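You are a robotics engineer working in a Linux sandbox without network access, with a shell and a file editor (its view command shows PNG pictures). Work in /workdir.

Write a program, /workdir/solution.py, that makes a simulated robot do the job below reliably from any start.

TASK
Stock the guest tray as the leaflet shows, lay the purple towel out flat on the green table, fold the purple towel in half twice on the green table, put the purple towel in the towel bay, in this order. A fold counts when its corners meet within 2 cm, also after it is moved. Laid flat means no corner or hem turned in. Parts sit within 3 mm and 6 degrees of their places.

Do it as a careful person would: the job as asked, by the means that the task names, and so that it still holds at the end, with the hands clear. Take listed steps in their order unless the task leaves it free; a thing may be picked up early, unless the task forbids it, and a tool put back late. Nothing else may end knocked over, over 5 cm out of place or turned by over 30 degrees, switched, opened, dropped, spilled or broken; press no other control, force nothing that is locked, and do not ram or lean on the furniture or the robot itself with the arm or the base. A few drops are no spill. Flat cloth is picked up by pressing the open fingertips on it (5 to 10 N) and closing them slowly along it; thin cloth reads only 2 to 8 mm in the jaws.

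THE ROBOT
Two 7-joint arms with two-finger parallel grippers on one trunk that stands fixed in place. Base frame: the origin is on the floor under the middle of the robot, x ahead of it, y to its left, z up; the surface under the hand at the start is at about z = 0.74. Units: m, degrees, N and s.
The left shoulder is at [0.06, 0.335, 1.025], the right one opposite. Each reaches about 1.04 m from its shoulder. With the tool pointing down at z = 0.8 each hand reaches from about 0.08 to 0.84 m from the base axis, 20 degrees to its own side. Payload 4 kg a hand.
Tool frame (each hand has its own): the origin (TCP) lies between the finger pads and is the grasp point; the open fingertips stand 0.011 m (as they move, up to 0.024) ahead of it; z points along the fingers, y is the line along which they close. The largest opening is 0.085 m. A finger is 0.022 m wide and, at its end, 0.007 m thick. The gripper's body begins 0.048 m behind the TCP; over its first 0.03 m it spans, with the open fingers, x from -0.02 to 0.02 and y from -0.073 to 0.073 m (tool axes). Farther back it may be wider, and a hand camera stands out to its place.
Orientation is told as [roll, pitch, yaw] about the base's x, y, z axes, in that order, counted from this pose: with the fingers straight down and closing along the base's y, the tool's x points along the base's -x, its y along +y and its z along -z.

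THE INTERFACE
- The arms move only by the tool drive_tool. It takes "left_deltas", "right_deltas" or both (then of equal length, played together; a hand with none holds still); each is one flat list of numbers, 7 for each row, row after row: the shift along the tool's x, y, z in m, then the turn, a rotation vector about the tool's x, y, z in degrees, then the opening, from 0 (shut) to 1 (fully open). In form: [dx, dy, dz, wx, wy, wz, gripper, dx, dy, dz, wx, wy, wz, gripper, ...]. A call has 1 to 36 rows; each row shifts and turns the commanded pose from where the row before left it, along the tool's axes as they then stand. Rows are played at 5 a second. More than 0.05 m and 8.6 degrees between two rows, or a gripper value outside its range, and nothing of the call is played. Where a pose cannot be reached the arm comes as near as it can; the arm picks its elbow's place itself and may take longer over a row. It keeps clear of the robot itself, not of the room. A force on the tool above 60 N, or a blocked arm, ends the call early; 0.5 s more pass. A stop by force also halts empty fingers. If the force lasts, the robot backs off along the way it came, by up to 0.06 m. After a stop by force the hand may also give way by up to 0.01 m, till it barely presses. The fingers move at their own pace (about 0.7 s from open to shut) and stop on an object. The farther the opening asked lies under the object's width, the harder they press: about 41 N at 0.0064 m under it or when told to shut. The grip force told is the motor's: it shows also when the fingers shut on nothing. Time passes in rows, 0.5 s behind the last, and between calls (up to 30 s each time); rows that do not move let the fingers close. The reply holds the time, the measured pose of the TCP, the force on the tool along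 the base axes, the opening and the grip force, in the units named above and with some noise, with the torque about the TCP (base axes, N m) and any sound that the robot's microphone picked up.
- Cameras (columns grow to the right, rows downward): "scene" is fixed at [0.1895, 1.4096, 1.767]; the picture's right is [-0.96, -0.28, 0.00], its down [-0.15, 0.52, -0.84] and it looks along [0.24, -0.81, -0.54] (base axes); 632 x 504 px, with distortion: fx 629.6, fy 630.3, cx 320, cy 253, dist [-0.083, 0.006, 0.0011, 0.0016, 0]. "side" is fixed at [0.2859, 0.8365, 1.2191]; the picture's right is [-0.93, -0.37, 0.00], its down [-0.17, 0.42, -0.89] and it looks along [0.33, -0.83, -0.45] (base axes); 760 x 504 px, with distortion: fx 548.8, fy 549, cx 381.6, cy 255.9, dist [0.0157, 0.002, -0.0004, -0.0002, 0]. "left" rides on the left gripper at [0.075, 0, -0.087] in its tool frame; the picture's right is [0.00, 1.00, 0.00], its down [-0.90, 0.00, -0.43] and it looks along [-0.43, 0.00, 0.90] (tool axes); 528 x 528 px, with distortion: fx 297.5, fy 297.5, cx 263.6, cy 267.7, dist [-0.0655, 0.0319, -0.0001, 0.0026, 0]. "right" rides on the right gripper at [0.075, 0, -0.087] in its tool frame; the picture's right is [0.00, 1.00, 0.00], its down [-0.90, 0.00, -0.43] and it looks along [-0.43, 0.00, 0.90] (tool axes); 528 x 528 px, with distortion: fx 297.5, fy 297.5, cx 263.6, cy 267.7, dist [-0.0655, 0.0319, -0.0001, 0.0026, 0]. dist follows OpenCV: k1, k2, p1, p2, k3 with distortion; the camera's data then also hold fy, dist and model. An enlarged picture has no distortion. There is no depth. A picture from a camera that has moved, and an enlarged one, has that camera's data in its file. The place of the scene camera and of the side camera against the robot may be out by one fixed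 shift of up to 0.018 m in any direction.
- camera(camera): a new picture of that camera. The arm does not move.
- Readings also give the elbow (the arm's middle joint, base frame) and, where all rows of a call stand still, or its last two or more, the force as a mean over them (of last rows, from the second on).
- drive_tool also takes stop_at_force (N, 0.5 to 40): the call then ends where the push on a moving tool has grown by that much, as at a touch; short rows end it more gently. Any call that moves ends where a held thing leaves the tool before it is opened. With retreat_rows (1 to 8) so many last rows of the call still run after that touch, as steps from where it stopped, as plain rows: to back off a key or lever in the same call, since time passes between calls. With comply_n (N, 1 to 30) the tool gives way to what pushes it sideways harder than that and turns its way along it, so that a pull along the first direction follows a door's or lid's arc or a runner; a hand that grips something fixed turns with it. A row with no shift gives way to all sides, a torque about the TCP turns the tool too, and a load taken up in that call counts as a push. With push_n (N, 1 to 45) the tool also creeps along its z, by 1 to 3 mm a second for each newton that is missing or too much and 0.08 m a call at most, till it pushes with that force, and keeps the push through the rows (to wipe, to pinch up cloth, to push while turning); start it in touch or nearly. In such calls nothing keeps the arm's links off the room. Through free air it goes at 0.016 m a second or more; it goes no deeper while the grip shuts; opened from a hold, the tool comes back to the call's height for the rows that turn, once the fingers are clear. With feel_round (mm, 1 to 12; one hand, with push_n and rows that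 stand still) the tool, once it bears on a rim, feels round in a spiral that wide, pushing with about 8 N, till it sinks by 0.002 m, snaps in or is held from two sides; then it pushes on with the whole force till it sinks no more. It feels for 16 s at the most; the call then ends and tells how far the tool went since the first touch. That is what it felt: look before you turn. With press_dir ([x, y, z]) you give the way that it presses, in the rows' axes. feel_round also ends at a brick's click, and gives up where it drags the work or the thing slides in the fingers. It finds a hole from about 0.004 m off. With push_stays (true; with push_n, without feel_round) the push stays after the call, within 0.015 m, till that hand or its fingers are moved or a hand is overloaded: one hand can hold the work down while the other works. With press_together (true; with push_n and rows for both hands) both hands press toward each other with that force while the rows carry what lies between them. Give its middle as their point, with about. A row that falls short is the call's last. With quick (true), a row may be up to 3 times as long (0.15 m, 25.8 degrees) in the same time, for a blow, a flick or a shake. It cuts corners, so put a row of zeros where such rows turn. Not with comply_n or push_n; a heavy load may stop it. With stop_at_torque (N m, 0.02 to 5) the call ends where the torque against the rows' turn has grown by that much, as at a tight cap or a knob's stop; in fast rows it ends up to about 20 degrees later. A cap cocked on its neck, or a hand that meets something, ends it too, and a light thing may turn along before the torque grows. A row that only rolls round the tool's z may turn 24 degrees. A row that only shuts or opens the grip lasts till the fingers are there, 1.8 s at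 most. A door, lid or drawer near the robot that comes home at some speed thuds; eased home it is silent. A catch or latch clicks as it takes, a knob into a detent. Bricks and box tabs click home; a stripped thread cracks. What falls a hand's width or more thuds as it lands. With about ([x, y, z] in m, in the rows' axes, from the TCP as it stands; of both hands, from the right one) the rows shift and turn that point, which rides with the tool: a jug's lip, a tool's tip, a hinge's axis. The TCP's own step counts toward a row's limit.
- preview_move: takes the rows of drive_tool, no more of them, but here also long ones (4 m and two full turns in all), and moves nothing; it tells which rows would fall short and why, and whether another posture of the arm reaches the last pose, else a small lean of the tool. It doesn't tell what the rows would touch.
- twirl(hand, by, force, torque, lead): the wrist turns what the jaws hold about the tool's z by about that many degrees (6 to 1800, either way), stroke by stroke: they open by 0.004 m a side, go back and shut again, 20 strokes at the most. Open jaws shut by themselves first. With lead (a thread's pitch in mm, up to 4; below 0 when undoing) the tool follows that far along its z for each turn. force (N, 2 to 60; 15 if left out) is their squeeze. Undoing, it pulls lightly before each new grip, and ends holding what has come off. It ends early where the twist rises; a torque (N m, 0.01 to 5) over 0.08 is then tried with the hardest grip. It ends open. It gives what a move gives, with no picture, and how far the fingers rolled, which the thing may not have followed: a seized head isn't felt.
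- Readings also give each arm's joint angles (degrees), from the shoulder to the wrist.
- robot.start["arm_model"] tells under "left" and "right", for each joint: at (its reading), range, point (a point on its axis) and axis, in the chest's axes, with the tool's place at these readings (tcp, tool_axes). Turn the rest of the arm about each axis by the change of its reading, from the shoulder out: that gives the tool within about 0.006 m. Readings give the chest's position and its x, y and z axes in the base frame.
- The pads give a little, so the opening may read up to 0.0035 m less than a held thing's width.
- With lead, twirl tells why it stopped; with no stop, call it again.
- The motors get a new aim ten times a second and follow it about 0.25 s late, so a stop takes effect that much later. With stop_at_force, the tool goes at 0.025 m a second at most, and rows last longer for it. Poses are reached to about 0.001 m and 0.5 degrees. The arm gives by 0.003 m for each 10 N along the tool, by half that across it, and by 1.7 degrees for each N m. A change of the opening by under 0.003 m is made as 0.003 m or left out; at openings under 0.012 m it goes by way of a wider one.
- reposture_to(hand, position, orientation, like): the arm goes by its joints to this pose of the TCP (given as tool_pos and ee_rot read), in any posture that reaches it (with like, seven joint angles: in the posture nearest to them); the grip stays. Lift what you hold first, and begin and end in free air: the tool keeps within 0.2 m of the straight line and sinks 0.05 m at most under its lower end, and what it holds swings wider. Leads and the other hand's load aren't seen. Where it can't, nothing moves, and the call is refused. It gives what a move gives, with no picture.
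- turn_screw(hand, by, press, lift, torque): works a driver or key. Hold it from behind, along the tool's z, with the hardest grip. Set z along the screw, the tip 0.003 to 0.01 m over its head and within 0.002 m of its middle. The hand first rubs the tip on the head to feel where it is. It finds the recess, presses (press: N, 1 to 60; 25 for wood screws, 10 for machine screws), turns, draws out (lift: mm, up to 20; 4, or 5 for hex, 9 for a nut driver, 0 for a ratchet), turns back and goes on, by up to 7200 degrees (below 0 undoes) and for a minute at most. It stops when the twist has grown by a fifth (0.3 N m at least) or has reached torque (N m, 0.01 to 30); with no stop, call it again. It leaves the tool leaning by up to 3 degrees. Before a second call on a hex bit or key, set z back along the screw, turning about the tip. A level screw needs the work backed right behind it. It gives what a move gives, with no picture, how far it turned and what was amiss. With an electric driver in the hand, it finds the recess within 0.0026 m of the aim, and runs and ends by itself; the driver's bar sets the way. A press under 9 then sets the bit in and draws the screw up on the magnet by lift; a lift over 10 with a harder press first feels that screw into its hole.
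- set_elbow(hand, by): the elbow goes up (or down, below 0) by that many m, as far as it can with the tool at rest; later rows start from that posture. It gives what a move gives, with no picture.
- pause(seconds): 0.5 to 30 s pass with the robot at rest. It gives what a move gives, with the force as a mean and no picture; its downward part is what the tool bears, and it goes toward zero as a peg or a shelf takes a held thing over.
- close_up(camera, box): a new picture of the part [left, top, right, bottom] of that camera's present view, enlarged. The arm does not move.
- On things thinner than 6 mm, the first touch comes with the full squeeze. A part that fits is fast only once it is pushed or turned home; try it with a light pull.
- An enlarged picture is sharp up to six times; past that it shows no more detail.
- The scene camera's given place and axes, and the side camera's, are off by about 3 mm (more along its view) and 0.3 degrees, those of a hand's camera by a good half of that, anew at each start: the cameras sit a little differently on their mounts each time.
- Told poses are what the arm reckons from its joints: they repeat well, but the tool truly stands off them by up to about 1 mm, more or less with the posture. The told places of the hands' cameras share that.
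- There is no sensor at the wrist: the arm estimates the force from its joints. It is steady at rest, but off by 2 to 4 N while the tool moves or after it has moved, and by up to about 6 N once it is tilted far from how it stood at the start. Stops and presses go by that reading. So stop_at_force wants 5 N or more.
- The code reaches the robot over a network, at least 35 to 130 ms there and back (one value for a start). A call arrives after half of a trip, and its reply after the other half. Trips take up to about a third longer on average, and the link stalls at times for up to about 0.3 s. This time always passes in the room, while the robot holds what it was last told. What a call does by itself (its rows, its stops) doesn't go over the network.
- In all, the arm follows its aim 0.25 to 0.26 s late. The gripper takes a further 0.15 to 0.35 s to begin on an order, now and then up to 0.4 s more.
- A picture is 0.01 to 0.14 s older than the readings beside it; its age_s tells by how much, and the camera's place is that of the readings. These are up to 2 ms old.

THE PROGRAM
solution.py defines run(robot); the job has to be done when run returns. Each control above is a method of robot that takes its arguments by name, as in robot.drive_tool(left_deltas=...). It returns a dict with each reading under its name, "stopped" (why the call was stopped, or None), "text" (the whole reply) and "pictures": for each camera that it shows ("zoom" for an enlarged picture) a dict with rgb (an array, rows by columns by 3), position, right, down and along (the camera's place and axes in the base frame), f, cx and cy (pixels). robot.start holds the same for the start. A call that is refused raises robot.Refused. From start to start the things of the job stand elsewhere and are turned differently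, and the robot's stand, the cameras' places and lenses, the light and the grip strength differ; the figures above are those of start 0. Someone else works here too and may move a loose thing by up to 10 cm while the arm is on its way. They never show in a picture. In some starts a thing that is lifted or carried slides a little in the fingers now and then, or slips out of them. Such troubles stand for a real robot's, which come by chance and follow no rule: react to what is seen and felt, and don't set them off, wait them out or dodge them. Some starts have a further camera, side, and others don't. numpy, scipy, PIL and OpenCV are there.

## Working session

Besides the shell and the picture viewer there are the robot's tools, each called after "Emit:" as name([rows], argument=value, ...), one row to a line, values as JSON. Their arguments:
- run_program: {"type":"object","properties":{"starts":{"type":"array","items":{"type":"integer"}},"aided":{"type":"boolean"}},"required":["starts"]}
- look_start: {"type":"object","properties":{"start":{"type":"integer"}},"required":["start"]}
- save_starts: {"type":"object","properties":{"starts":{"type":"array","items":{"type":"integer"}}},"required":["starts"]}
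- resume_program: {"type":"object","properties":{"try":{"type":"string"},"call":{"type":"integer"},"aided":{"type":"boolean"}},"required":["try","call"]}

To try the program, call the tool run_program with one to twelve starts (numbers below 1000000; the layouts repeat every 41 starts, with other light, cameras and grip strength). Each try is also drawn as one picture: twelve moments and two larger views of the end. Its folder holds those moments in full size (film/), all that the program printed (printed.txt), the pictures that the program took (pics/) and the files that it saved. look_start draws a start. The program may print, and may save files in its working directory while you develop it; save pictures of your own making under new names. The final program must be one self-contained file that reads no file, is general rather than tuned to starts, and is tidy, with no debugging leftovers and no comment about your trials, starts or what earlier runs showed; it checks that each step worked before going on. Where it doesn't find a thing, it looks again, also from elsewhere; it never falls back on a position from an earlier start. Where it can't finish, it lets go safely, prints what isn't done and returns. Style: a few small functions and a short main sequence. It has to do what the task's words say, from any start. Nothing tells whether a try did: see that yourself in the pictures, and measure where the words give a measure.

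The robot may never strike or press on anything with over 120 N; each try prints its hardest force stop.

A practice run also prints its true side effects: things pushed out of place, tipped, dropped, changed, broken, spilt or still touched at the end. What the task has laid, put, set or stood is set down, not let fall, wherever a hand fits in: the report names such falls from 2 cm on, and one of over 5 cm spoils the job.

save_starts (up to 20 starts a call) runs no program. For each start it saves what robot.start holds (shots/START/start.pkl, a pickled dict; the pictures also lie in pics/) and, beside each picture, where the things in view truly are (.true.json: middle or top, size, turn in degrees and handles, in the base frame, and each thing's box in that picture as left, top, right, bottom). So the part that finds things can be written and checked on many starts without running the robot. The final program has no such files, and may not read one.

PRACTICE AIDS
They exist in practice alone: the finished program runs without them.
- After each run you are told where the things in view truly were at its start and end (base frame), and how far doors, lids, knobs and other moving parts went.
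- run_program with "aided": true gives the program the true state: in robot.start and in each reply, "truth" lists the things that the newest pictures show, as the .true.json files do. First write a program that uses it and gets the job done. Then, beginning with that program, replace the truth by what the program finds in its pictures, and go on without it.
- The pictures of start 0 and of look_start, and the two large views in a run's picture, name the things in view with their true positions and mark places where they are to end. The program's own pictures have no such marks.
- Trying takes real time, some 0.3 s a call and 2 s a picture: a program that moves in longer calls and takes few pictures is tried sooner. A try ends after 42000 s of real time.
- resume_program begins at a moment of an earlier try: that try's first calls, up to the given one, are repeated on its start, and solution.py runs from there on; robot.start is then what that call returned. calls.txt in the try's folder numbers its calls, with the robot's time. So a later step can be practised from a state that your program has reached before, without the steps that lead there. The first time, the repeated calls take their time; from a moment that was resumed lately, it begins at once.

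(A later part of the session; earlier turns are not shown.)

```bash
cd /workdir; cat src/d_vision.py
```

```text
# ---------------------------------------------------------------- pictures

CAMERA_MOUNT, CAMERA_AXIS = np.array([0.075, 0, -0.087]), np.array([-0.43, 0, 0.9])
FAINT_EDGE = 0.005
SURE, LIKELY = 0.74, 0.42  # match scores
by_score = itemgetter(0)
CELL = 0.004
GRID = np.array([[(x, y, TABLE) for y in np.arange(-0.92, 0.8, CELL)] for x in np.arange(0.16, 1.08, CELL)])


class View:
    """An undistorted picture from a hand camera, with a mask of where the gripper is not."""

    def __init__(self, picture, tool, width, mount, balance=1):
        lens = np.array([[picture['f'], 0, picture['cx']], [0, picture.get('fy', picture['f']), picture['cy']], [0, 0, 1]])
        self.rgb = cv2.undistort(np.float32(picture['rgb'][..., :3] / 255 * balance), lens, np.array(picture.get('dist', [0.0] * 5)))
        self.position = place(tool, mount)
        self.matrix = lens @ np.array([picture['right'], picture['down'], picture['along']])
        self.free = np.ones(self.rgb.shape[:2], np.uint8)
        for block in hand_blocks(width)[:10]:
            corners = np.array(list(itertools.product(*block.T)))
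            self.fill(self.free, place(tool, corners), 0)
        self.free = cv2.erode(self.free, np.ones((5, 5), np.uint8), borderValue=0)

    def depth(self, points):
        return (points - self.position) @ self.matrix[2]

    def project(self, points):
        scaled = (points - self.position) @ self.matrix.T
        return scaled[..., :2] / np.maximum(scaled[..., 2:], 0.004)

    def pixels_per_metre(self, point):
        return np.linalg.norm(np.cross(self.matrix[0], self.matrix[2])) / max(self.depth(point), 0.05)

    def on_level(self, pixels, height):
        """Where the rays through these pixels meet a level plane."""
        rays = np.insert(np.asarray(pixels, float), 2, 1, axis=-1) @ np.linalg.inv(self.matrix).T
        return self.position + rays * (height - self.position[2]) / np.minimum(rays[..., 2:], -1e-3)

    def fill(self, image, points, value):
        cv2.fillConvexPoly(image, cv2.convexHull(np.int32(np.round(self.project(points)))), value)

    def sees(self, points):
        return sample(self.free, self.project(points), cv2.INTER_NEAREST) > 0

    def without(self, things):
        """The same view with the outlines of these things masked out."""
        view = copy.copy(self)
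        view.free = self.free.copy()
        for thing in things:
            for solid in thing.shape.solids:
                grown = solid + 0.002 * unit(solid - solid.mean(0))
                self.fill(view.free, place(thing.frame, grown), 0)
        view.edges = self.edges * view.free
        return view

    def table_colour(self):
        pixels = np.argwhere(self.free[::6, ::6])[:, ::-1] * 6
        x, y, _ = self.on_level(pixels, TABLE).T
        colours = self.rgb[pixels[:, 1], pixels[:, 0]][(x > 0.3) & (x < 0.85) & (abs(y) < 0.65)]
        greenness = np.log(colours[:, 1] / (np.maximum(colours[:, 0], colours[:, 2]) + 0.02) + 0.02)
        return np.median(colours[greenness > np.percentile(greenness, 65)], axis=0)

    def coloured(self, colour):
        """The mask of the pixels within a colour range."""
        (low, high), saturation, value = colour
        hue, s, v = np.moveaxis(self.hsv, -1, 0)
        return np.float32(((hue - low) % 360 <= high - low) & (s >= saturation[0]) & (s <= saturation[1])
                          & (v >= value[0]) & (v <= value[1])) * self.free

    @cached_property
    def hsv(self):
        return cv2.cvtColor(cv2.GaussianBlur(self.rgb, (0, 0), 1.0), cv2.COLOR_RGB2HSV)

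    @cached_property
    def tones(self):
        """Brightness and two colour differences; the colours weigh more, as shadows lack them."""
        mix = np.float32([[0.33, 0.34, 0.33], [1.5, -1.5, 0], [0.75, 0.75, -1.5]])
        return cv2.GaussianBlur(np.sqrt(self.rgb + 0.02) @ mix.T, (0, 0), 0.7)

    @cached_property
    def edges(self):
        """How much each pixel looks like an edge, for eight directions of its normal."""
        across, down = (cv2.Sobel(self.tones, cv2.CV_32F, *order, scale=1 / 8) for order in ((1, 0), (0, 1)))
        total = (across ** 2 + down ** 2).sum(-1)
        maps = []
        for angle in np.float32(np.arange(8) * np.pi / 8):
            power = ((across * np.cos(angle) + down * np.sin(angle)) ** 2).sum(-1)
            maps.append(cv2.GaussianBlur((power / (total + FAINT_EDGE ** 2)) ** 2, (0, 0), 0.8) * self.free)
        return np.array(maps)


def sample(image, pixels, method=cv2.INTER_LINEAR):
    grid = np.float32(pixels).reshape(-1, pixels.shape[-2] if pixels.ndim > 2 else 1, 2)
    return cv2.remap(image, grid, None, method).reshape(pixels.shape[:-1] + image.shape[2:])


def on_grid(image, points):
    """The values of a map of the table under these points."""
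    return sample(np.float32(image), (points - GRID[0, 0])[..., 1::-1] / CELL)


def away_from(point):
    """How far each cell of the table is from the vertical through a point."""
    return np.linalg.norm(flat(GRID - point), axis=-1)


def along_loop(view, corners):
    """Points on a closed line, evenly spaced in and around the picture, and its outward normals there."""
    sides = np.roll(corners, -1, axis=0) - corners
    pieces = 1 + int(abs(sides).max() / 0.02)
    corners = np.vstack([*(corners[:, None] + sides[:, None] * np.arange(pieces)[:, None] / pieces), corners[0]])
    pixels = view.project(corners)
    near = np.clip(pixels, -150, np.array(view.free.shape[::-1]) + 150)
    run = np.concatenate([[0], np.cumsum(np.linalg.norm(np.diff(near, axis=0), axis=1) + 1e-6)])
    count = int(np.clip(run[-1] / 3, 8, 200))
    side, part = np.divmod(np.interp((np.arange(count) + 0.5) * run[-1] / count, run, np.arange(len(run))), 1)
    side, sense = np.int32(side), np.sign(cv2.contourArea(np.float32(pixels), True))
    return corners[side] + part[:, None] * np.diff(corners, axis=0)[side], unit(np.diff(pixels, axis=0)[side, ::-1] * (sense, -sense))


def outline(shape, frame, view):
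    """The edges of a shape in a view: points, picture normals and whether each lies on a rim."""
    found, covers = [], []
    for solid in sorted((place(frame, solid) for solid in shape.solids), key=lambda s: distance(s.mean(0), view.position)):
        pixels = np.float32(view.project(solid))
        hull = cv2.convexHull(pixels, returnPoints=False)[:, 0]
        points, normals = along_loop(view, solid[hull])
        shown = np.array([all(cv2.pointPolygonTest(cover, tuple(pixel), True) < -1 for cover in covers)
                          for pixel in view.project(points)])
        found.append((points[shown], normals[shown], np.zeros(shown.sum(), bool)))
        covers.append(pixels[hull])
    if unit(view.position - place(frame, 2 * shape.middle)) @ frame[:3, 2] > 0.15:
        for rim in shape.rims:
            points, normals = along_loop(view, place(frame, rim))
            found.append((points, normals, np.ones(len(points), bool)))
    return [np.concatenate(column) for column in zip(*found)]


def nearest_edges(view, pixels, normals, on_rim, reach):
    """How far along each normal the picture's edge lies, in pixels, and how clear it is (0 to 1)."""
    steps = np.arange(-reach - 1, reach + 1.1, 0.5)
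    lines = pixels[:, None] + normals[:, None] * steps[:, None]
    sideways = normals[:, None, ::-1] * (1, -1)
    profile = sum(sample(view.tones, lines + sideways * side) for side in (-1, 0, 1)) / 3
    slope = profile[:, 2:] - profile[:, :-2]
    strength = np.where(on_rim[:, None], np.maximum(slope[..., 0], 0), np.linalg.norm(slope, axis=-1))
    before, here, after, steps = strength[:, :-2], strength[:, 1:-1], strength[:, 2:], steps[2:-2]
    clarity = here / (here + 3 * FAINT_EDGE) * (here >= before) * (here > after)
    best = np.arange(len(pixels)), np.argmax(clarity * np.exp(-0.5 * (steps / reach) ** 2), axis=1)
    bend = np.minimum(before + after - 2 * here, -1e-9)[best]
    return steps[best[1]] + np.clip(0.25 * (before - after)[best] / bend, -0.25, 0.25), clarity[best] ** 2


def refine(shape, frame, views, slack, axes=np.eye(3)):
    """Fit a shape's edges to the pictures. Slack: how far it may shift (mm) and turn on each axis."""
    scaled = np.kron(np.eye(2), axes) / np.concatenate([np.array(slack[:3]) / 1000, np.radians(slack[3:])])
    stiffness, change = scaled @ scaled.T, np.zeros(6)
    for reach in (4, 3, 3, 2, 2, 1.5, 1.5):
        middle = place(frame, shape.middle)
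        system, pull = stiffness, -stiffness @ change
        for view in views:
            points, normals, on_rim = outline(shape, frame, view)
            pixels = view.project(points)
            offsets, weights = nearest_edges(view, pixels, normals, on_rim, reach)
            weights *= view.sees(points) / (1 + (2.5 * offsets / reach) ** 2) ** 2
            gain = (normals @ view.matrix[:2] - (normals * pixels).sum(1)[:, None] * view.matrix[2]) / view.depth(points)[:, None]
            gain = np.hstack([gain, np.cross(points - middle, gain)])
            system, pull = system + gain.T @ (gain * weights[:, None]), pull + gain.T @ (offsets * weights)
        step = np.linalg.solve(system, pull)
        change += step
        frame = pose(middle + step[:3], turn(np.degrees(step[3:]))) @ pose(-middle) @ frame
    return frame


def likeness(shape, frame, layers, shifts):
    """How well the pictures show the shape's edges and colour (0 to 1), for each shift of it."""
    edge, tint, weight = 0, 0, np.full(len(shifts), 1e-9)
    middle = place(frame, shape.middle)
    for view, edges, colour in layers:
        if view.depth(middle) < 0.03:
            continue
        points, normals, on_rim = outline(shape, frame, view)
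        enough = min(0.6, 100 / len(points))
        stride = 1 + len(points) // 110 if len(shifts) > 1 else 1
        points, normals, on_rim = points[::stride], normals[::stride], on_rim[::stride]
        pixels = np.clip(np.round(view.project(points + shifts[:, None])), 0, np.array(colour.shape[::-1]) - 1)
        columns, rows = np.moveaxis(np.int32(pixels), -1, 0)
        directions = np.int32(np.round(np.arctan2(normals[:, 1], normals[:, 0]) / np.pi * 8)) % 8
        seen = view.free[rows, columns].mean(1)
        trust = seen ** 2 / view.depth(middle)
        edge = edge + trust * edges[directions, rows, columns].mean(1) / np.maximum(seen, enough)
        inner = view.project((points + 0.35 * (middle - points))[::2] + shifts[:, None])
        filled = sample(colour, inner).mean(1) / np.maximum(sample(view.free, inner).mean(1), 0.05)
        tint, weight = tint + trust * np.minimum(filled / 0.6, 1), weight + trust
    return edge * (0.2 + 0.8 * tint / weight) / weight


def sweep(shape, guesses, views, radius, pitch, shun=()):
    """Slide each guess over a level grid; (score, pose) for the best place of each, best first."""
    steps = np.arange(-round(radius / pitch), round(radius / pitch) + 1) * pitch
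    shifts = np.array([(x, y, 0) for x in steps for y in steps])
    layers = []
    for view in views:
        blur = np.ones((1 + 2 * int(0.6 * pitch * view.pixels_per_metre(guesses[0][:3, 3])),) * 2, np.uint8)
        layers.append((view, np.array([cv2.dilate(edges, blur) for edges in view.edges]), view.coloured(shape.colour)))
    found = []
    for guess in guesses:
        scores = likeness(shape, guess, layers, shifts)
        for other in shun:
            scores[np.linalg.norm(place(guess, shape.middle) + shifts - other, axis=1) < 0.022] = 0
        found.append((scores.max(), moved(guess, shifts[scores.argmax()])))
    return sorted(found, key=by_score, reverse=True)


def rocked(shape, frame, turns):
    """The pose turned about the shape's middle by each of these rotation vectors."""
    middle = place(frame, shape.middle)
    return [pose(middle, turn(by)) @ pose(-middle) @ frame for by in turns]


def match(shape, guesses, views, radius, slack, shun=(), axes=np.eye(3)):
    """The score and pose of the best fit within a radius of one of the guesses."""
    coarse = min(shape.size.max() / 30, radius / 3)
    fine = min(coarse / 2.3, 2.5 / max(view.pixels_per_metre(guesses[0][:3, 3]) for view in views))
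    rough = [frame for _, frame in sweep(shape, guesses, views, radius, coarse, shun)[:4]]
    if min(slack[3:5]) > 5:
        rough += rocked(shape, rough[0], [turn(Z, yaw) @ X * tilt for tilt in (8, 16) for yaw in range(0, 360, 45)])
    close = [frame for _, frame in sweep(shape, rough, views, 1.9 * coarse, fine, shun)[:4]]
    fitted = [refine(shape, frame, views, slack, axes) for frame in close]
    return sweep(shape, fitted, views, 0, 1e-4, shun)[0]


def contrast(view, frame, points, plain, normals):
    """How much whiter points on a part are than plain ones near them, and how squarely the view faces them."""
    whiteness = np.log(view.rgb.min(-1) + 0.05)
    points, plain = place(frame, points), place(frame, plain)
    facing = (unit(view.position - points) * (normals @ frame[:3, :3].T)).sum(-1) * view.sees(points) * view.sees(plain)
    return (sample(whiteness, view.project(points)) - sample(whiteness, view.project(plain))).mean(0), facing.mean(0)


def label_fit(shape, frame, view):
    """A bottle's lettering against the view, for each degree of spin from this pose: the misfit and the correlation.

    A label out of sight has a middling misfit.
    """
    angles = np.arange(360)
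    normals = np.array([turn(Z, angle) @ -Y for angle in angles])
    band = 0.015 * normals + Z * np.arange(0.042, 0.0505, 0.001)[:, None, None]
    ink, facing = contrast(view, frame, band, band * (1, 1, 0.5) + 0.032 * Z, normals)
    ink, weights = np.clip(ink, 0, 0.4), np.maximum(unit(facing) - 0.02, 0) ** 2
    lettering = np.interp(angles - angles[:, None], range(-65, 66, 5), np.array(list(shape.label), int) / 30, period=360)
    printed, seen = (unit((each - (each @ weights)[..., None] / (weights.sum() + 1e-9)) * weights ** 0.5) for each in (lettering, ink))
    return (lettering - ink) ** 2 @ weights + 2e-5 * lettering @ unit(facing), printed @ seen


def label_spin(shape, frame, views):
    """By how many degrees a bottle has spun from this pose; None if its lettering is not to be seen about there."""
    spins = np.arange(-12, 13)
    correlations = np.array([label_fit(shape, frame, view)[1][spins] for view in views])
    note('label spin', spins[correlations.sum(0).argmax()], np.round(correlations.max(1), 2))  #dev
    return spins[correlations.sum(0).argmax()] if correlations.max() > 0.5 else None


def label_aspect(frame, view):
    """How many degrees round the bottle it is from its label to the camera."""
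    return angle_between(flat(view.position - frame[:3, 3]), -frame[:3, 1])


def label_belies(shape, frame, views):
    """Whether the views show that a bottle is turned otherwise than in this pose."""
    spin = label_spin(shape, frame, views)
    return min(label_aspect(frame, view) for view in views) < 55 if spin is None else abs(spin) > 4


def by_print(frame, views):
    """A toothbrush box's pose, turned end for end if its dark characters are not on its upper half."""
    normals = np.array([Y, -Y])
    marks = np.array([(x, 0, z) for x in (-0.006, -0.004, 0.004, 0.006) for z in np.arange(0.105, 0.14, 0.002)])[:, None] + 0.009 * normals
    seen = [contrast(view, frame, marks, marks * (1, 1, -1) + 0.16 * Z, normals) for view in views]
    lighter = sum(ink @ np.maximum(facing - 0.1, 0) for ink, facing in seen)
    return frame @ pose(0.16 * Z, turn(Y, 180)) if lighter > 0 else frame


def overhead(views, images, points):
    """The mean of some picture-sized images at these points, over the views that show them."""
    total = sum(sample(image, view.project(points)) for view, image in zip(views, images))
    return total / np.maximum(sum(view.sees(points) * 1.0 for view in views), 1)


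def candidates(shape, views, height, zone):
    """Points at this height where the shape's colour goes with edges that cross each other, likeliest first."""
    points, spread = flat(GRID) + Z * height, shape.size.max() / CELL / 2.7
    density = seen = 0
    for view in views:
        evidence = cv2.blur(np.dstack(view.edges), (5, 5)) * view.coloured(shape.colour)[..., None]
        by_direction = cv2.GaussianBlur(sample(evidence, view.project(points)) * zone[..., None], (0, 0), spread)
        density += np.minimum(by_direction[..., :4], by_direction[..., 4:]).sum(-1)
        seen += cv2.GaussianBlur(np.float32(view.sees(points)), (0, 0), spread)
    density /= np.maximum(seen, 1)
    peaks = (density == ndimage.maximum_filter(density, int(1.5 * spread))) & (density > 0.04 * density.max())
    return points[peaks][np.argsort(-density[peaks])]


def resting(shape, rotation, point, floor):
    """The pose in which the shape, so turned, lies on a floor with its middle over a point."""
    frame = pose(flat(point), rotation) @ pose(-shape.middle)
    return moved(frame, Z * (floor - place(frame, shape.points)[:, 2].min()))


def best_of(matches):
    """The first match that is beyond doubt, or else the best one."""
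    best = 0, None
    for score, frame in matches:
        best = (score, frame) if score > best[0] else best
        if score > SURE:
            break
    return best


def search(shape, views, zone, tip, floor, slack, tries, shun=()):
    """Matches for a shape that rests on a floor within a zone, tipped by a given rotation."""
    shape, size = shape.lit(tip), shape.size.max()
    upright = abs(tip[2, 2]) > 0.99
    yaws = np.arange(0, (shape.symmetry or 1) if upright else 360, 7.5 if size > 0.1 else 15)
    height = place(resting(shape, tip, Z, floor), shape.middle)[2]
    for point in candidates(shape, views, height, zone)[:tries]:
        near = [view for view in views if view.sees(point + flat(shape.points)).any()]
        guesses = [resting(shape, turn(Z, yaw) @ tip, point, floor) for yaw in yaws]
        yield match(shape, guesses, near, min(0.6 * size, 0.03 + 0.35 * size), slack, shun) if near else (0, None)


def camera_mount(shots):
    """Where a hand camera really sits on its hand, from how it shows the open fingertips."""
    picture, tool, _ = shots[-1]
    brightest = np.max([shot[0]['rgb'] for shot in shots], axis=0)
    view = View({**picture, 'rgb': np.clip(brightest, 85, 150)}, tool, JAWS, CAMERA_MOUNT)
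    view.free[:] = 1
    guesses = [moved(tool, Z * height) for height in np.arange(-0.005, 0.0051, 0.001)]
    fitted = refine(PADS, sweep(PADS, guesses, [view], 0.006, 0.0004)[0][1], [view], (3, 3, 3, 0.05, 0.05, 0.05))
    return CAMERA_MOUNT - place(inverse(tool), fitted[:3, 3])
```

```bash
cd /workdir; cat src/e_scene.py src/f_planning.py
```

```text
# ---------------------------------------------------------------- the scene

@dataclass(eq=False)
class Thing:
    name: str
    shape: Shape
    frame: np.ndarray = None  # where it was last seen
    lost: bool = True

    @property
    def middle(self):
        return place(self.frame, self.shape.middle)

    def covers(self, points):
        """Whether points lie within its footprint."""
        if self.frame is None:
            return np.zeros(points.shape[:-1], bool)
        return (abs(place(inverse(self.frame), points)) < self.shape.size / 2)[..., :2].all(-1)


@dataclass(eq=False)
class Part(Thing):
    seat: tuple = None  # where it belongs, in the tray's frame (mm)
    rim: float = TRAY_TOP  # the height at which it enters its seat (mm)
    pinch: float = 0  # how high above its foot the fingertips end (mm)
    width: float = None  # what the jaws close on, if it is round (mm)
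    seated: bool = False
    fell_at: np.ndarray = None  # where it slipped out of the fingers
    missed_at: tuple = ()  # where it seemed to be, but was not to be had

    @property
    def depth(self):
        """How far it goes into its seat."""
        return (self.rim - self.seat[2]) / 1000

    def missed(self, why):
        """Note that it is not to be had where it seemed to be."""
        self.lost, self.missed_at = True, (*self.missed_at, self.middle)
        return Trouble(why)


def parts_in_order():
    """The leaflet's steps."""
    return [Part('cup', CUP, seat=(*CUP_HOLE, 14), pinch=52, width=56),
            Part('lid', LID, seat=(*CUP_HOLE, 83), rim=89, pinch=15.5, width=15),
            *[Part('toothbrush box', BOX, seat=(*slot, 5), pinch=126) for slot in BOX_SLOTS],
            Part('soap dish', DISH, seat=(*DISH_RECESS, 21), pinch=9),
            Part('soap', SOAP, seat=(*DISH_RECESS, 24), rim=39, pinch=16),
            Part('shampoo', BLUE_BOTTLE, seat=(*BOTTLE_HOLES[0], 5), pinch=50, width=30),
            Part('body wash', PINK_BOTTLE, seat=(*BOTTLE_HOLES[1], 5), pinch=50, width=30)]


def attitudes(shape):
    """(odds, rotations, height of the floor) for the ways in which a part may stand, lie or lean, likeliest first."""
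    ways = [(1, [np.eye(3)]), (0.9, shape.sides), (0.75, [turn(X, 180)])]
    ways += [(0.75, [turn(axis, tilt) for axis in ((Y, X) if shape.symmetry else (Y,))]) for tilt in (35, 60, 120)]
    floors = [(1, 0.005), (0.95, 0.025), (0.85, 0.015)]
    return sorted([(odds * less, tips, floor) for odds, tips in ways for less, floor in floors], key=by_score, reverse=True)


LOOKOUTS = [((0.41, 0.14), (0.41, -0.2)), ((0.61, 0.28), (0.63, -0.36)), ((0.45, 0.38), (0.48, -0.52))]
PARKING = {'left': (0.45, 0.38), 'right': (0.48, -0.52)}
TOUR_SHIFTS = [(0, 0), (0, -0.03), (0.02, -0.08), (-0.03, 0.07)]
LEVEL = (20, 20, 1, 0.2, 0.2, 5)
LOOSE = (10, 10, 4, 8, 8, 15)


class Scene:
    """What the hand cameras have shown of the table and the things on it."""

    def __init__(self, arms):
        self.arms = arms
        self.tray, self.board, self.leaflet = Thing('tray', TRAY), Thing('board', BOARD), Thing('leaflet', LEAFLET)
        self.parts = parts_in_order()
        self.holders = []
        self.mounts, self.balances = {}, {}
        self.table = self.bare = self.towel = np.zeros(GRID.shape[:2], bool)
        self.tours, self.hem = 0, None

    def shoot(self, hand):
        picture = self.arms.call('camera', camera=hand.name)['pictures'][hand.name]
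        hand.resume()
        return picture, hand.aim, min(hand.reading('width'), JAWS)

    def look(self, hand):
        return View(*self.shoot(hand), self.mounts[hand], self.balances[hand])

    def lookout(self, hand, spot, height=1.1):
        """A pose from which the hand's camera looks out over the table."""
        point = np.array([*spot, height])
        return tool_pose(point, heading(point - hand.shoulder) + 30 * hand.side)

    def tour(self):
        """Pictures from all lookouts, taken from somewhat other places on each tour."""
        shift = TOUR_SHIFTS[self.tours % len(TOUR_SHIFTS)]
        self.tours += 1
        shots = {hand: [] for hand in self.arms.hands}
        for spots in LOOKOUTS:
            for hand, spot in sorted(zip(self.arms.hands, spots), key=lambda pair: pair[0].side * pair[0].aim[1, 3]):
                travel(self, hand, self.lookout(hand, np.add(spot, shift)), JAWS).play()
            for hand in self.arms.hands:
                shots[hand].append(self.shoot(hand))
        return shots

    def settle_in(self):
        """Take a known posture, calibrate both cameras and find everything."""
        for hand, spot in zip(self.arms.hands, LOOKOUTS[0]):
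            hand.reposture(self.lookout(hand, spot))
        shots = self.tour()
        for hand, taken in shots.items():
            self.mounts[hand] = camera_mount(taken)
            table = np.median([View(*shot, self.mounts[hand]).table_colour() for shot in taken], axis=0)
            self.balances[hand] = np.array([0.6, 0.75, 0.66]) / table
        self.survey(shots)
        self.holders = [Thing('holder', HOLDER, part.frame) for part in self.parts if part.shape is BOX and not part.lost]

    def survey(self, shots):
        """Find everything in the pictures of a tour."""
        views = [View(*shot, self.mounts[hand], self.balances[hand]) for hand in shots for shot in shots[hand]]
        self.map_table(views)
        for thing in (self.tray, self.board):
            self.update(thing, views)
        if self.leaflet.lost:
            self.find_leaflet(views)
        for part in sorted(self.parts, key=lambda part: part.lost):
            if part.seated:
                part.frame = pose(self.seat(part)[:3, 3], part.frame[:3, :3])
            else:
                self.update(part, views)

    def seat(self, part):
        return self.tray.frame @ pose(np.array(part.seat) / 1000)

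    @property
    def bay(self):
        return self.tray.frame @ pose(np.array([*BAY, 5]) / 1000)

    def map_table(self, views):
        """Renew, where these views show it, the maps of the table top, its bare parts and the towel."""
        seen = np.any([view.sees(GRID) for view in views], axis=0)
        green = overhead(views, [view.coloured(TABLE_COLOUR) for view in views], GRID) > 0.3
        purple = overhead(views, [view.coloured(TOWEL_COLOUR) for view in views], GRID + 0.01 * Z) > 0.4
        if not self.table.any():
            self.table = cv2.fillConvexPoly(np.uint8(self.table), cv2.convexHull(cv2.findNonZero(np.uint8(largest(green)))), 1) > 0
        self.bare = np.where(seen, green, self.bare) & self.table
        self.towel = largest(np.where(seen, purple, self.towel) & self.table)

    def find_leaflet(self, views):
        """Its foot is the longest edge of a large white patch that faces the robot."""
        white = overhead(views, [view.coloured(LEAFLET.colour) for view in views], GRID) > 0.5
        patch = largest(ndimage.binary_closing(white & self.table & (GRID[..., 0] > 0.55), iterations=2))
        if patch.sum() * CELL ** 2 > 0.01:
            corners = polygon(patch)
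            sides = [(a, b) for a, b in zip(corners, np.roll(corners, -1, axis=0)) if abs(heading(b - a) + 90) < 40]
            for a, b in sorted(sides, key=lambda side: distance(*side))[-1:]:
                guess = pose((a + b) / 2, turn(Z, heading(b - a))) @ pose(Y * LEAFLET.size[1] / 2)
                self.leaflet.frame, self.leaflet.lost = match(LEAFLET, [guess], views, 0.04, LEVEL)[1], False

    def others(self, part):
        """The parts that this one must not be taken for."""
        return [other for other in self.parts if other is not part and not other.lost and {other.shape, part.shape} != {DISH, SOAP}]

    def sightings(self, thing, views):
        """Matches for the tray or the board: first where it was, then farther off."""
        shape = thing.shape
        if thing.frame is None:
            yield max(search(shape, views, self.table, np.eye(3), TABLE, LEVEL, 3), key=by_score, default=(0, None))
        else:
            views = [view.without(part for part in self.parts if part.seated) for view in views]
            yield match(shape, [thing.frame], views, 0.01, LEVEL)
            yield match(shape, rocked(shape, thing.frame, np.outer(range(-45, 46, 5), Z)), views, 0.13, LEVEL)

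    def whereabouts(self, part):
        """For each cell of the table, how readily the part is believed to be there (0 to 1)."""
        odds = ndimage.binary_dilation(self.table, iterations=3) & ~self.leaflet.covers(GRID)
        odds = odds & (np.minimum(*(away_from(hand.shoulder) for hand in self.arms.hands)) < 0.88)
        if part.fell_at is not None:
            odds = odds * (0.75 + 0.25 / (1 + (away_from(part.fell_at) / 0.22) ** 4))
        for spot in part.missed_at:
            odds = odds * np.where(away_from(spot) < 0.03, 0.88, 1)
        return np.float32(odds)

    def find_part(self, part, views):
        """The best match for a part. Its score favours the place where the part was, and the likelier attitudes."""
        shape, others, zone = part.shape, self.others(part), self.whereabouts(part)
        shun = [other.middle for other in others]

        def weighed(score, frame):
            return frame is not None and score * on_grid(zone, place(frame, shape.middle)[None])[0], frame

        best = 0, None
        if not part.lost:
            score, frame = match(shape.lit(part.frame), [part.frame], views, 0.012, LOOSE, shun)
            best = score * (1.25 if score > 0.55 else 1), frame
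        if shape is LID and part.fell_at is not None:
            score, frame = match(shape, [self.seat(part) @ pose(Z * rise) for rise in (0, 0.005)], views, 0.015, LOOSE)
            best = max(best, weighed(0.9 * score * (score > 0.62), frame), key=by_score)
        views = [view.without(others) for view in views]
        for odds, tips, floor in attitudes(shape):
            if best[0] < min(SURE, 0.82 * odds):
                found = zip(*(search(shape, views, zone ** 4, tip, TABLE + floor, LOOSE, 8, shun) for tip in tips))
                score, frame = best_of(max((weighed(*each) for each in rivals), key=by_score) for rivals in found)
                best = max(best, (odds * score, frame), key=by_score)
        return best

    def update(self, thing, views):
        """Find a thing in these views. One that is out of their sight stays as it was known."""
        if thing.frame is not None and not thing.lost:
            points = place(thing.frame, thing.shape.points)
            if max(view.sees(points).mean() for view in views) < 0.7:
                return
        score, frame = self.find_part(thing, views) if isinstance(thing, Part) else best_of(self.sightings(thing, views))
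        note('update', thing.name, round(score, 2), frame is not None and show(frame))  #dev
        thing.lost = score < LIKELY
        if not thing.lost:
            thing.frame = by_print(frame, views) if thing.shape is BOX and lies(frame) else frame


def largest(mask):
    labels, count = ndimage.label(ndimage.binary_opening(mask))
    return labels == 1 + np.argmax(np.bincount(labels.ravel(), minlength=2)[1:])


def polygon(mask, tolerance=0.008):
    """The corners of the convex outline of a patch of the table's grid, counterclockwise."""
    hull = cv2.convexHull(np.float32(GRID[mask][:, :2]))
    return np.insert(np.float64(cv2.approxPolyDP(hull, tolerance, True)[:, 0]), 2, TABLE, axis=1)

# ---------------------------------------------------------------- planning

BACK_OFF = 0.065
PICK_ROOM, PUT_ROOM = 0.016, 0.009  # how much wider than a part the jaws open
APART = 0.21  # how far a working hand keeps from the parked one
LEANS = sorted(range(-165, 181, 15), key=abs)
RIGHTING = pose(0.023 * X, turn(Y, 60)) @ pose(-0.023 * X)  # a lid that is let go leaning like this tips onto its foot


@lru_cache(maxsize=None)
def hand_points(millimetres):
    """Points all over the gripper's surface at this opening."""
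    points = []
    for low, high in hand_blocks(millimetres / 1000):
        spacing = 0.007 if high[2] > -0.02 else 0.014
        grid = np.array(list(itertools.product(*(np.linspace(a, b, 2 + int((b - a) / spacing)) for a, b in zip(low, high)))))
        points.append(grid[(np.isclose(grid, low) | np.isclose(grid, high)).any(1)])
    return np.vstack(points)


def backed(tool, by=BACK_OFF):
    return tool @ pose(-Z * by)


def at_least(tool, height):
    return moved(tool, Z * max(0, height - tool[2, 3]))


class Obstacles:
    """Everything known to be in a hand's way, as boxes and upright cylinders."""

    def __init__(self, scene, but=None, towel=False):
        self.blocks = [(pose((0, 0, -0.5)), np.array([0.17, 0.6, 0.4]), 0)]  # the robot's own stand
        for thing in [scene.tray, scene.board, scene.leaflet, *scene.holders, *scene.parts]:
            if thing.frame is not None and thing is not but:
                for block in thing.shape.blocks or thing.shape.solids:
                    half = np.ptp(block, axis=0) / 2
                    self.add(thing.frame @ pose(block.min(0) + half), half, 0 if thing.shape.symmetry else half[0])
        if towel and scene.towel.any():
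            middle, size, yaw = cv2.minAreaRect(np.float32(GRID[scene.towel][:, :2]))
            self.add(pose((*middle, TABLE), turn(Z, yaw)), np.array([size[0] / 2, size[1] / 2, 0.04]), 0.02)

    def add(self, frame, half, corner):
        self.blocks.append((inverse(frame), half, corner))

    def gaps(self, points):
        """How near the points come to the table and to each block."""
        middle = (points.min(0) + points.max(0)) / 2
        radius = distance(points.max(0), middle)
        gaps = [points[:, 2].min() - TABLE]
        for into, half, corner in self.blocks:
            if np.linalg.norm(np.maximum(abs(place(into, middle)) - half, 0)) < radius + 0.03:
                x, y, z = (abs(place(into, points)) - half + (corner, corner, 0)).T
                side = np.hypot(np.maximum(x, 0), np.maximum(y, 0)) - corner
                gaps.append(np.hypot(np.maximum(side, 0), np.maximum(z, 0)).min())
        return np.array(gaps)


def routes(hand, goal):
    """The corners of ways to a pose: straight ones and then ones that swing aside, the lowest first."""
    aside = np.cross(Z, unit(flat(goal[:3, 3] - hand.aim[:3, 3])))
    for detour, height in itertools.product((0, 0.1, -0.1), np.arange(min(hand.aim[2, 3], goal[2, 3]), 1.16, 0.015)):
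        over = at_least(goal, height)
        via = moved(over, detour * aside)
        if not detour or keeps_its_side(hand, via):
            yield [within_reach(hand, corner) for corner in (at_least(hand.aim, height), via, over, goal)]


def travel(scene, hand, goal, opening=None):
    """Queue a move to a pose, by the first route that passes everything."""
    obstacles = Obstacles(scene, but=hand.load, towel=True)
    points = hand_points(round(1000 * max(hand.opening, opening or 0)))
    if hand.load:
        load = hand.load.shape
        points = np.vstack([points, place(hand.held, load.points[::3]), place(hand.held, (load.points[::3] + load.middle) / 2)])

    def gap(tool):
        return min(obstacles.gaps(place(tool, points)).min(), hand.posture(tool)[1] - 0.24)

    def passes(route, margin):
        start, yaw = hand.aim, hand.yaw
        for corner, need in zip(route, (min(margin, gap(start)) - 0.003, margin, margin, min(margin, gap(goal)) - 0.003)):
            way, yaw = hand.path(start, yaw, corner, 0.02)
            if any(gap(tool) < need for tool in way):
                return False
            start = corner
        return True

    clear = (route for margin in (0.018, 0.006) for route in routes(hand, goal) if passes(route, margin))
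    route = next(clear, None) or [within_reach(hand, corner) for corner in (at_least(hand.aim, 1.15), at_least(goal, 1.15), goal)]
    if len(route) < 4 or not passes(route, 0.018) or not np.allclose(route[1], route[2]): note('ROUTE', hand.name, len(route), [mm(c[:3, 3]) for c in route], round(gap(hand.aim), 3), round(gap(goal), 3))  #dev
    for corner in route:
        if not np.allclose(corner, hand.aim, atol=1e-5):
            hand.go(corner, opening, 0.025 if hand.load else 0.045).step(hand.aim)
    return hand


def within_reach(hand, tool):
    """The pose, drawn in toward the shoulder if the arm is too short for it."""
    while hand.posture(tool)[1] > 0.73:
        tool = moved(tool, 0.003 * unit(flat(hand.shoulder - backed(tool, WRIST_TO_TOOL)[:3, 3])))
    return tool


def keeps_its_side(hand, tool):
    ends = place(tool, [0 * Z, -WRIST_TO_TOOL * Z])
    return (hand.side * (ends[:, 1] - PARKING[hand.other.name][1])).min() > APART


def park(scene, hand):
    spot = scene.lookout(hand, PARKING[hand.name])
    if not np.allclose(hand.aim, spot, atol=0.02):
        travel(scene, hand, spot, JAWS)
    hand.arrive()


@dataclass
class Plan:
    """A way to move a part: the tool's pose in the part's frame, and the part's pose at the end."""
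    cost: float
    hand: Hand
    grip: np.ndarray
    width: float
    goal: np.ndarray


def cheapest(plans):
    return min(plans, key=lambda plan: plan.cost, default=None)


def grips(part, lean):
    """(tool pose in the part's frame, width) for each direction in which the jaws can close on it."""
    sine, cosine, middle = abs(np.sin(np.radians(lean))), np.cos(np.radians(lean)), part.shape.middle
    tips = middle + (Z * (part.pinch + 8 * sine) / 1000 - middle) * cosine
    for angle in range(0, 360, 90 if part.shape.symmetry else 15):
        width = part.width / 1000 if part.width else part.shape.size[1 - angle // 90 % 2]
        past_axis = (min(width, 0.056) - 0.015) / 4 * sine ** 2
        if part.shape is LID and abs(lean) > 60:  # by its rim instead of its knob
            tips, width, past_axis = 0.0075 * Z, LID.size[0], 0.008
        yield backed(pose(tips, turn(Z, angle) @ turn(Y, lean) @ DOWN), tip_ahead(width) - past_axis), width


def standing(shape, start, spot, step):
    """The poses in which a part that comes from this pose can be let go, so that it stands on a spot."""
    lean = RIGHTING if shape is LID and tilt_of(start) > 60 else np.eye(4)
    return [pose(spot, turn(Z, yaw)) @ lean for yaw in range(0, 360, step)]


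def settled(shape, frame):
    """Where a part comes to rest that is let go in this pose."""
    return frame @ inverse(RIGHTING) if shape is LID and 45 < tilt_of(frame) < 75 else frame


class Planner:
    """Chooses how to take hold of one part, so that the hand is clear both there and at the goal."""

    def __init__(self, scene, part):
        self.scene, self.part, self.costs = scene, part, {}
        self.obstacles = Obstacles(scene, but=part)

    def cost(self, hand, tool, width, room):
        key = hand, width, room, (np.round(tool, 3) + 0.0).tobytes()
        if key not in self.costs:
            self.costs[key] = np.inf
            if tool[2, 2] < -0.45 and keeps_its_side(hand, tool) and hand.reaches(tool) and hand.reaches(backed(tool)):
                opened = hand_points(round(1000 * min(width + room, JAWS)))
                points = [place(backed(tool, by), opened) for by in (0, 0.03, BACK_OFF)]
                gaps = self.obstacles.gaps(np.vstack(points + [place(tool, hand_points(round(1000 * width)))]))
                if gaps.min() > 0.0008:
                    _, span, _, _, winding = hand.posture(tool)
                    self.costs[key] = (2 * np.square(np.maximum(1 - gaps / 0.015, 0)).sum()
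                                       + max(abs(winding) - 150, 0) / 30 + max(span - 0.69, 0) * 10)
        return self.costs[key]

    def viewing(self, tool, goal):
        """What it costs if the camera at this pose has a poor view of the seat and the tray."""
        camera, hole = place(tool, CAMERA_MOUNT) + Z * self.part.depth, goal[:3, 3] + Z * self.part.depth
        hidden = self.obstacles.gaps(np.linspace(camera, hole, 30)[:-6]).min() < 0.009
        off_axis = angle_between(tool[:3, :3] @ CAMERA_AXIS, hole - camera)
        return (2.5 * hidden + max(off_axis - 20, 0) / 3
                + angle_between(flat(tool[:3, 0]), flat(self.scene.tray.middle - hole)) / 90)

    def plans(self, hand, start, goals, seating=False):
        """The possible plans to take the part from a pose to one of the goals."""
        found = []
        for lean in LEANS:
            if found and cheapest(found).cost < abs(lean) / 15 + 1.5:
                break
            for grip, width in grips(self.part, lean):
                pick = start @ grip
                if abs(pick[2, 1]) > 0.4 or np.isinf(self.cost(hand, pick, width, PICK_ROOM)):
                    continue
                yaw = hand.unwound(pick)
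                cost = (self.cost(hand, pick, width, PICK_ROOM) + abs(lean) / 20 + abs(yaw - hand.yaw) / 500
                        + 2 * abs(pick[2, 1]) + max(angle_between(pick[:3, 2], -Z) - 45, 0) / 20)
                for goal in goals:
                    put = goal @ grip
                    total = cost + self.cost(hand, put, width, PUT_ROOM)
                    if np.isfinite(total):
                        total += abs(hand.unwound(put) - yaw) / 400 + (self.viewing(put, goal) if seating else 0)
                        found.append(Plan(total, hand, grip, width, goal))
        return found

    def to_seat(self, start):
        """The best plan for the right hand to take the part from this pose to its seat, if any."""
        seat, shape = self.scene.seat(self.part), self.part.shape
        goals = [seat @ pose(rotation=turn(Z, spin)) for spin in range(0, 360, 360 if shape.label else shape.symmetry or 15)]
        return cheapest(self.plans(self.scene.arms.right, start, goals, seating=True))

    def to_relay(self):
        """The best plan to stand the part where the right hand can take it on from, if any."""
        shape = self.part.shape
        for spot, hand in itertools.product(relay_spots(self.scene, self.part), self.scene.arms.hands):
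            goals = standing(shape, self.part.frame, spot, 15)
            plans = self.plans(hand, self.part.frame, goals)
            best = [cheapest(plan for plan in plans if plan.goal is goal) for goal in goals]
            best = sorted(filter(None, best), key=lambda plan: plan.cost)[:24 if shape.label else 12 if shape.symmetry else 1]
            options = [(plan.cost + onward.cost, plan) for plan in best if (onward := self.to_seat(settled(shape, plan.goal)))]
            if options:
                return min(options, key=by_score)[1]
        return None

    def to_turn_over(self):
        """The best plan to lay an awkward part down on its side, turned so that it can be stood up, if any."""
        hands, shape = self.scene.arms.hands, self.part.shape
        for spot in relay_spots(self.scene, self.part):
            upright = standing(shape, pose(spot, shape.sides[0]), spot, 45)
            options = []
            for yaw, tip in itertools.product(range(0, 360, 30), shape.sides):
                goals = [resting(shape, turn(Z, yaw) @ tip @ turn(Z, roll), spot, TABLE)
                         for roll in range(0, 360, 180 if shape.symmetry else 30)]
                there = cheapest(plan for hand in hands for plan in self.plans(hand, self.part.frame, goals))
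                onward = there and cheapest(plan for hand in hands for plan in self.plans(hand, there.goal, upright))
                options += [(there.cost + onward.cost, there)] if onward else []
            if options:
                return min(options, key=by_score)[1]
        return None


def relay_spots(scene, part):
    """Bare spots of the table that both hands reach, the roomiest first."""
    on_table = place(part.frame, part.shape.points)[:, 2].min() < TABLE + 0.003
    bare = scene.bare | (away_from(part.middle) < 0.04) & scene.table & ~scene.towel & on_table
    bare &= ~scene.tray.covers(GRID) & ~scene.board.covers(GRID)
    for other in scene.parts:
        if other is not part and other.frame is not None:
            bare &= away_from(other.middle) > 0.04
    room = ndimage.distance_transform_edt(ndimage.binary_closing(bare, iterations=2)) * CELL
    worth = np.minimum(room, 0.055) + 0.3 * np.minimum(ndimage.distance_transform_edt(scene.table) * CELL, 0.15)
    worth -= 0.04 * abs(GRID[..., 1] - (scene.tray.middle[1] + 0.42)) + 0.1 * np.maximum(GRID[..., 0] - 0.5, 0)
    for hand in scene.arms.hands:
        worth -= np.maximum(away_from(hand.shoulder) - 0.66, 0) + np.maximum(0.33 - away_from(hand.shoulder), 0)
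    worth[(room < 0.035) | (GRID[..., 1] > PARKING['left'][1] - APART - 0.02)] = -1
    for _ in range(3):
        spot = GRID[np.unravel_index(worth.argmax(), worth.shape)]
        if worth.max() > -1:
            yield spot
        worth[away_from(spot) < 0.06] = -1
```

```bash
cd /workdir; cat dev/sub.py; cp -r src src_052; grep -n "fell short" -B12 -A25 runs/052_start220/log.txt | cut -c1-220 | head -90
```

```text
def sub(p,a,b):
    p='/workdir/src/'+p; s=open(p).read(); assert s.count(a)==1,(p,a,s.count(a)); open(p,'w').write(s.replace(a,b))
def func(p,name,new):
    """replace a top-level def (or method when name is indented)"""
    import re
    p='/workdir/src/'+p; s=open(p).read(); ind=len(name)-len(name.lstrip())
    m=re.search(r'^%sdef %s\(.*\n(?:(?:%s.*|\s*)\n)*'%(' '*ind,name.strip(),' '*(ind+1)),s+'\n',re.M); assert m,(p,name)
    body=m.group(0); tail=body[len(body.rstrip('\n')):]
    open(p,'w').write((s[:m.start()]+(new.strip('\n')+tail if new.strip() else '')+s[m.end():]).rstrip('\n')+'\n')
174-[237 496 1511] close body wash [[0.94, 0.94], [0.56, 0.59]] [541.4  82.4 740.7] yaw -28.2 tilt 0.7
175-[237 496 1511]   level 0.95 [540.9  82.8 740. ] yaw -28.4 tilt 0.0 
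176-[240 502 1522] grip body wash 0.03 0.0299 19.9 [-0.   0.5 -0.3] r[ 0.6  0.2 -0.1] [70.5, 53.2, 28.6, 82.1, 9.4, 38.0, -78.3]
177-[243 512 1552] in hand body wash 0.93 [ 0.3 -0.3 -0. ] r[0.  0.2 0. ] | slid 0.93 [ 0.4 -0.4 -0.6] r[0. 0. 0.]
178-[243 512 1552]    exp  fit  slid 
179-[243 512 1552] label spin -12 [0.]
180-[243 512 1552] tray 0.73 [ 747.2 -580.7  740. ] yaw 38.9 tilt 0.0 moved [24, -25]
181-[245 514 1557] in hand body wash 0.93 [0.1 0.1 0. ] r[-0.   0.1 -0. ] | slid 0.93 [ 0.2  0.1 -0.3] r[-0.  -0.1 -0. ]
182-[245 514 1557]    exp  fit  slid 
183-[245 514 1557] label spin -12 [0.]
184-[245 514 1557] tray 0.89 [ 744.8 -578.1  739.9] yaw 38.9 tilt 0.0 moved [-24, 27]
185-[248 520 1576] lowered body wash 0.2 [-0.2  0.7 -0.3] r[ 0.2 -0.3 -0.3] [-0.4, 2.4, 0.3] [-29.5, 65.3, -13.1, 47.7, -19.3, 62.8, 87.1]
186:[252 525 1589] stopped: the right hand fell short []
187:[252 525 1589] Trouble: Trouble('the right hand fell short')
188:[254 528 1604] stopped: the right hand fell short []
189-[266 543 1645] update tray 0.84 [ 744.  -577.5  738. ] yaw 38.9 tilt 0.2
190-[266 543 1646] update board 0.89 [570.9 231.7 737.9] yaw 89.5 tilt 0.2
191-[266 543 1646] update body wash 0.79 [ 769.7 -483.1  744.5] yaw 41.4 tilt 6.3
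192-[266 543 1647] relay body wash right 2.26 [536.  84. 740.] yaw 60.0 tilt 0.0 grip [-5.  -2.9 73.1] yaw 30.0 tilt 165.0
193-[269 550 1660] close body wash [[0.91, 0.91], [0.66, 0.69]] [ 762.9 -479.1  746.1] yaw 44.8 tilt 0.1
194-[269 550 1660]   level 0.87 [ 762.8 -480.6  740. ] yaw 43.2 tilt 0.0 
195-[271 558 1676] close body wash [[0.77, 0.77], [0.56, 0.59]] [ 771.  -469.9  743.2] yaw 47.8 tilt 8.4
196-[271 558 1676]   level 0.7 [ 764.5 -476.7  740. ] yaw 48.9 tilt 0.0 
197-[274 563 1689] grip body wash 0.03 0.0299 20.0 [ 0.3  0.1 -0.2] r[-0.1 -0.2 -0.1] [-19.0, 64.7, 9.2, 45.1, -33.8, 68.2, -88.7]
198-[277 574 1732] in hand body wash 0.62 [-2.2 -0.7  0.7] r[ 0.2  0.  -0. ] | slid 0.88 [10.9  1.2 -5.9] r[-0.9  8.8  0.3]
199-[277 574 1732]    exp  fit  slid 
200-[277 574 1732] SLID
201-[277 574 1732] label spin -4 [0.89]
202-[279 578 1743] set down -0.6 [-0.8, 2.3, -0.3]
203-[283 582 1754] close body wash [[0.89, 0.89], [0.7, 0.73]] [537.4  83.3 739.5] yaw 59.8 tilt 0.1
204-[283 582 1754]   level 0.89 [537.5  83.  740. ] yaw 60.8 tilt 0.0 
205-[283 582 1754] label [537.5  83.  740. ] yaw 61.0 tilt 0.0 
206-[283 582 1754] seat body wash 3.39 grip [-5.5 -1.5 73.1] yaw -165.0 tilt 165.0
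207-[285 585 1760] close body wash [[0.87, 0.87], [0.61, 0.64]] [536.7  83.2 739.3] yaw 64.7 tilt 0.1
208-[285 585 1760]   level 0.88 [536.5  82.9 740. ] yaw 64.0 tilt 0.0 
209-[288 591 1772] grip body wash 0.03 0.0299 20.4 [ 0.5  0.3 -0.5] r[-0.3 -0.4  0.3] [38.2, 48.1, 5.0, 79.9, -21.0, 42.3, -125.1]
210-[291 601 1801] in hand body wash 0.75 [ 0.1 -0.1 -0.1] r[ 0.4  0.2 -0.1] | slid 0.77 [-0.1 -0.3  1.3] r[ 0.6  1.2 -0.2]
211-[291 601 1801]    exp  fit  slid 
212-[291 601 1801] label spin 12 [0.7]
213-[291 601 1801] tray 0.88 [ 744.5 -577.8  738.2] yaw 39.0 tilt 0.2 moved [5, -3]
```

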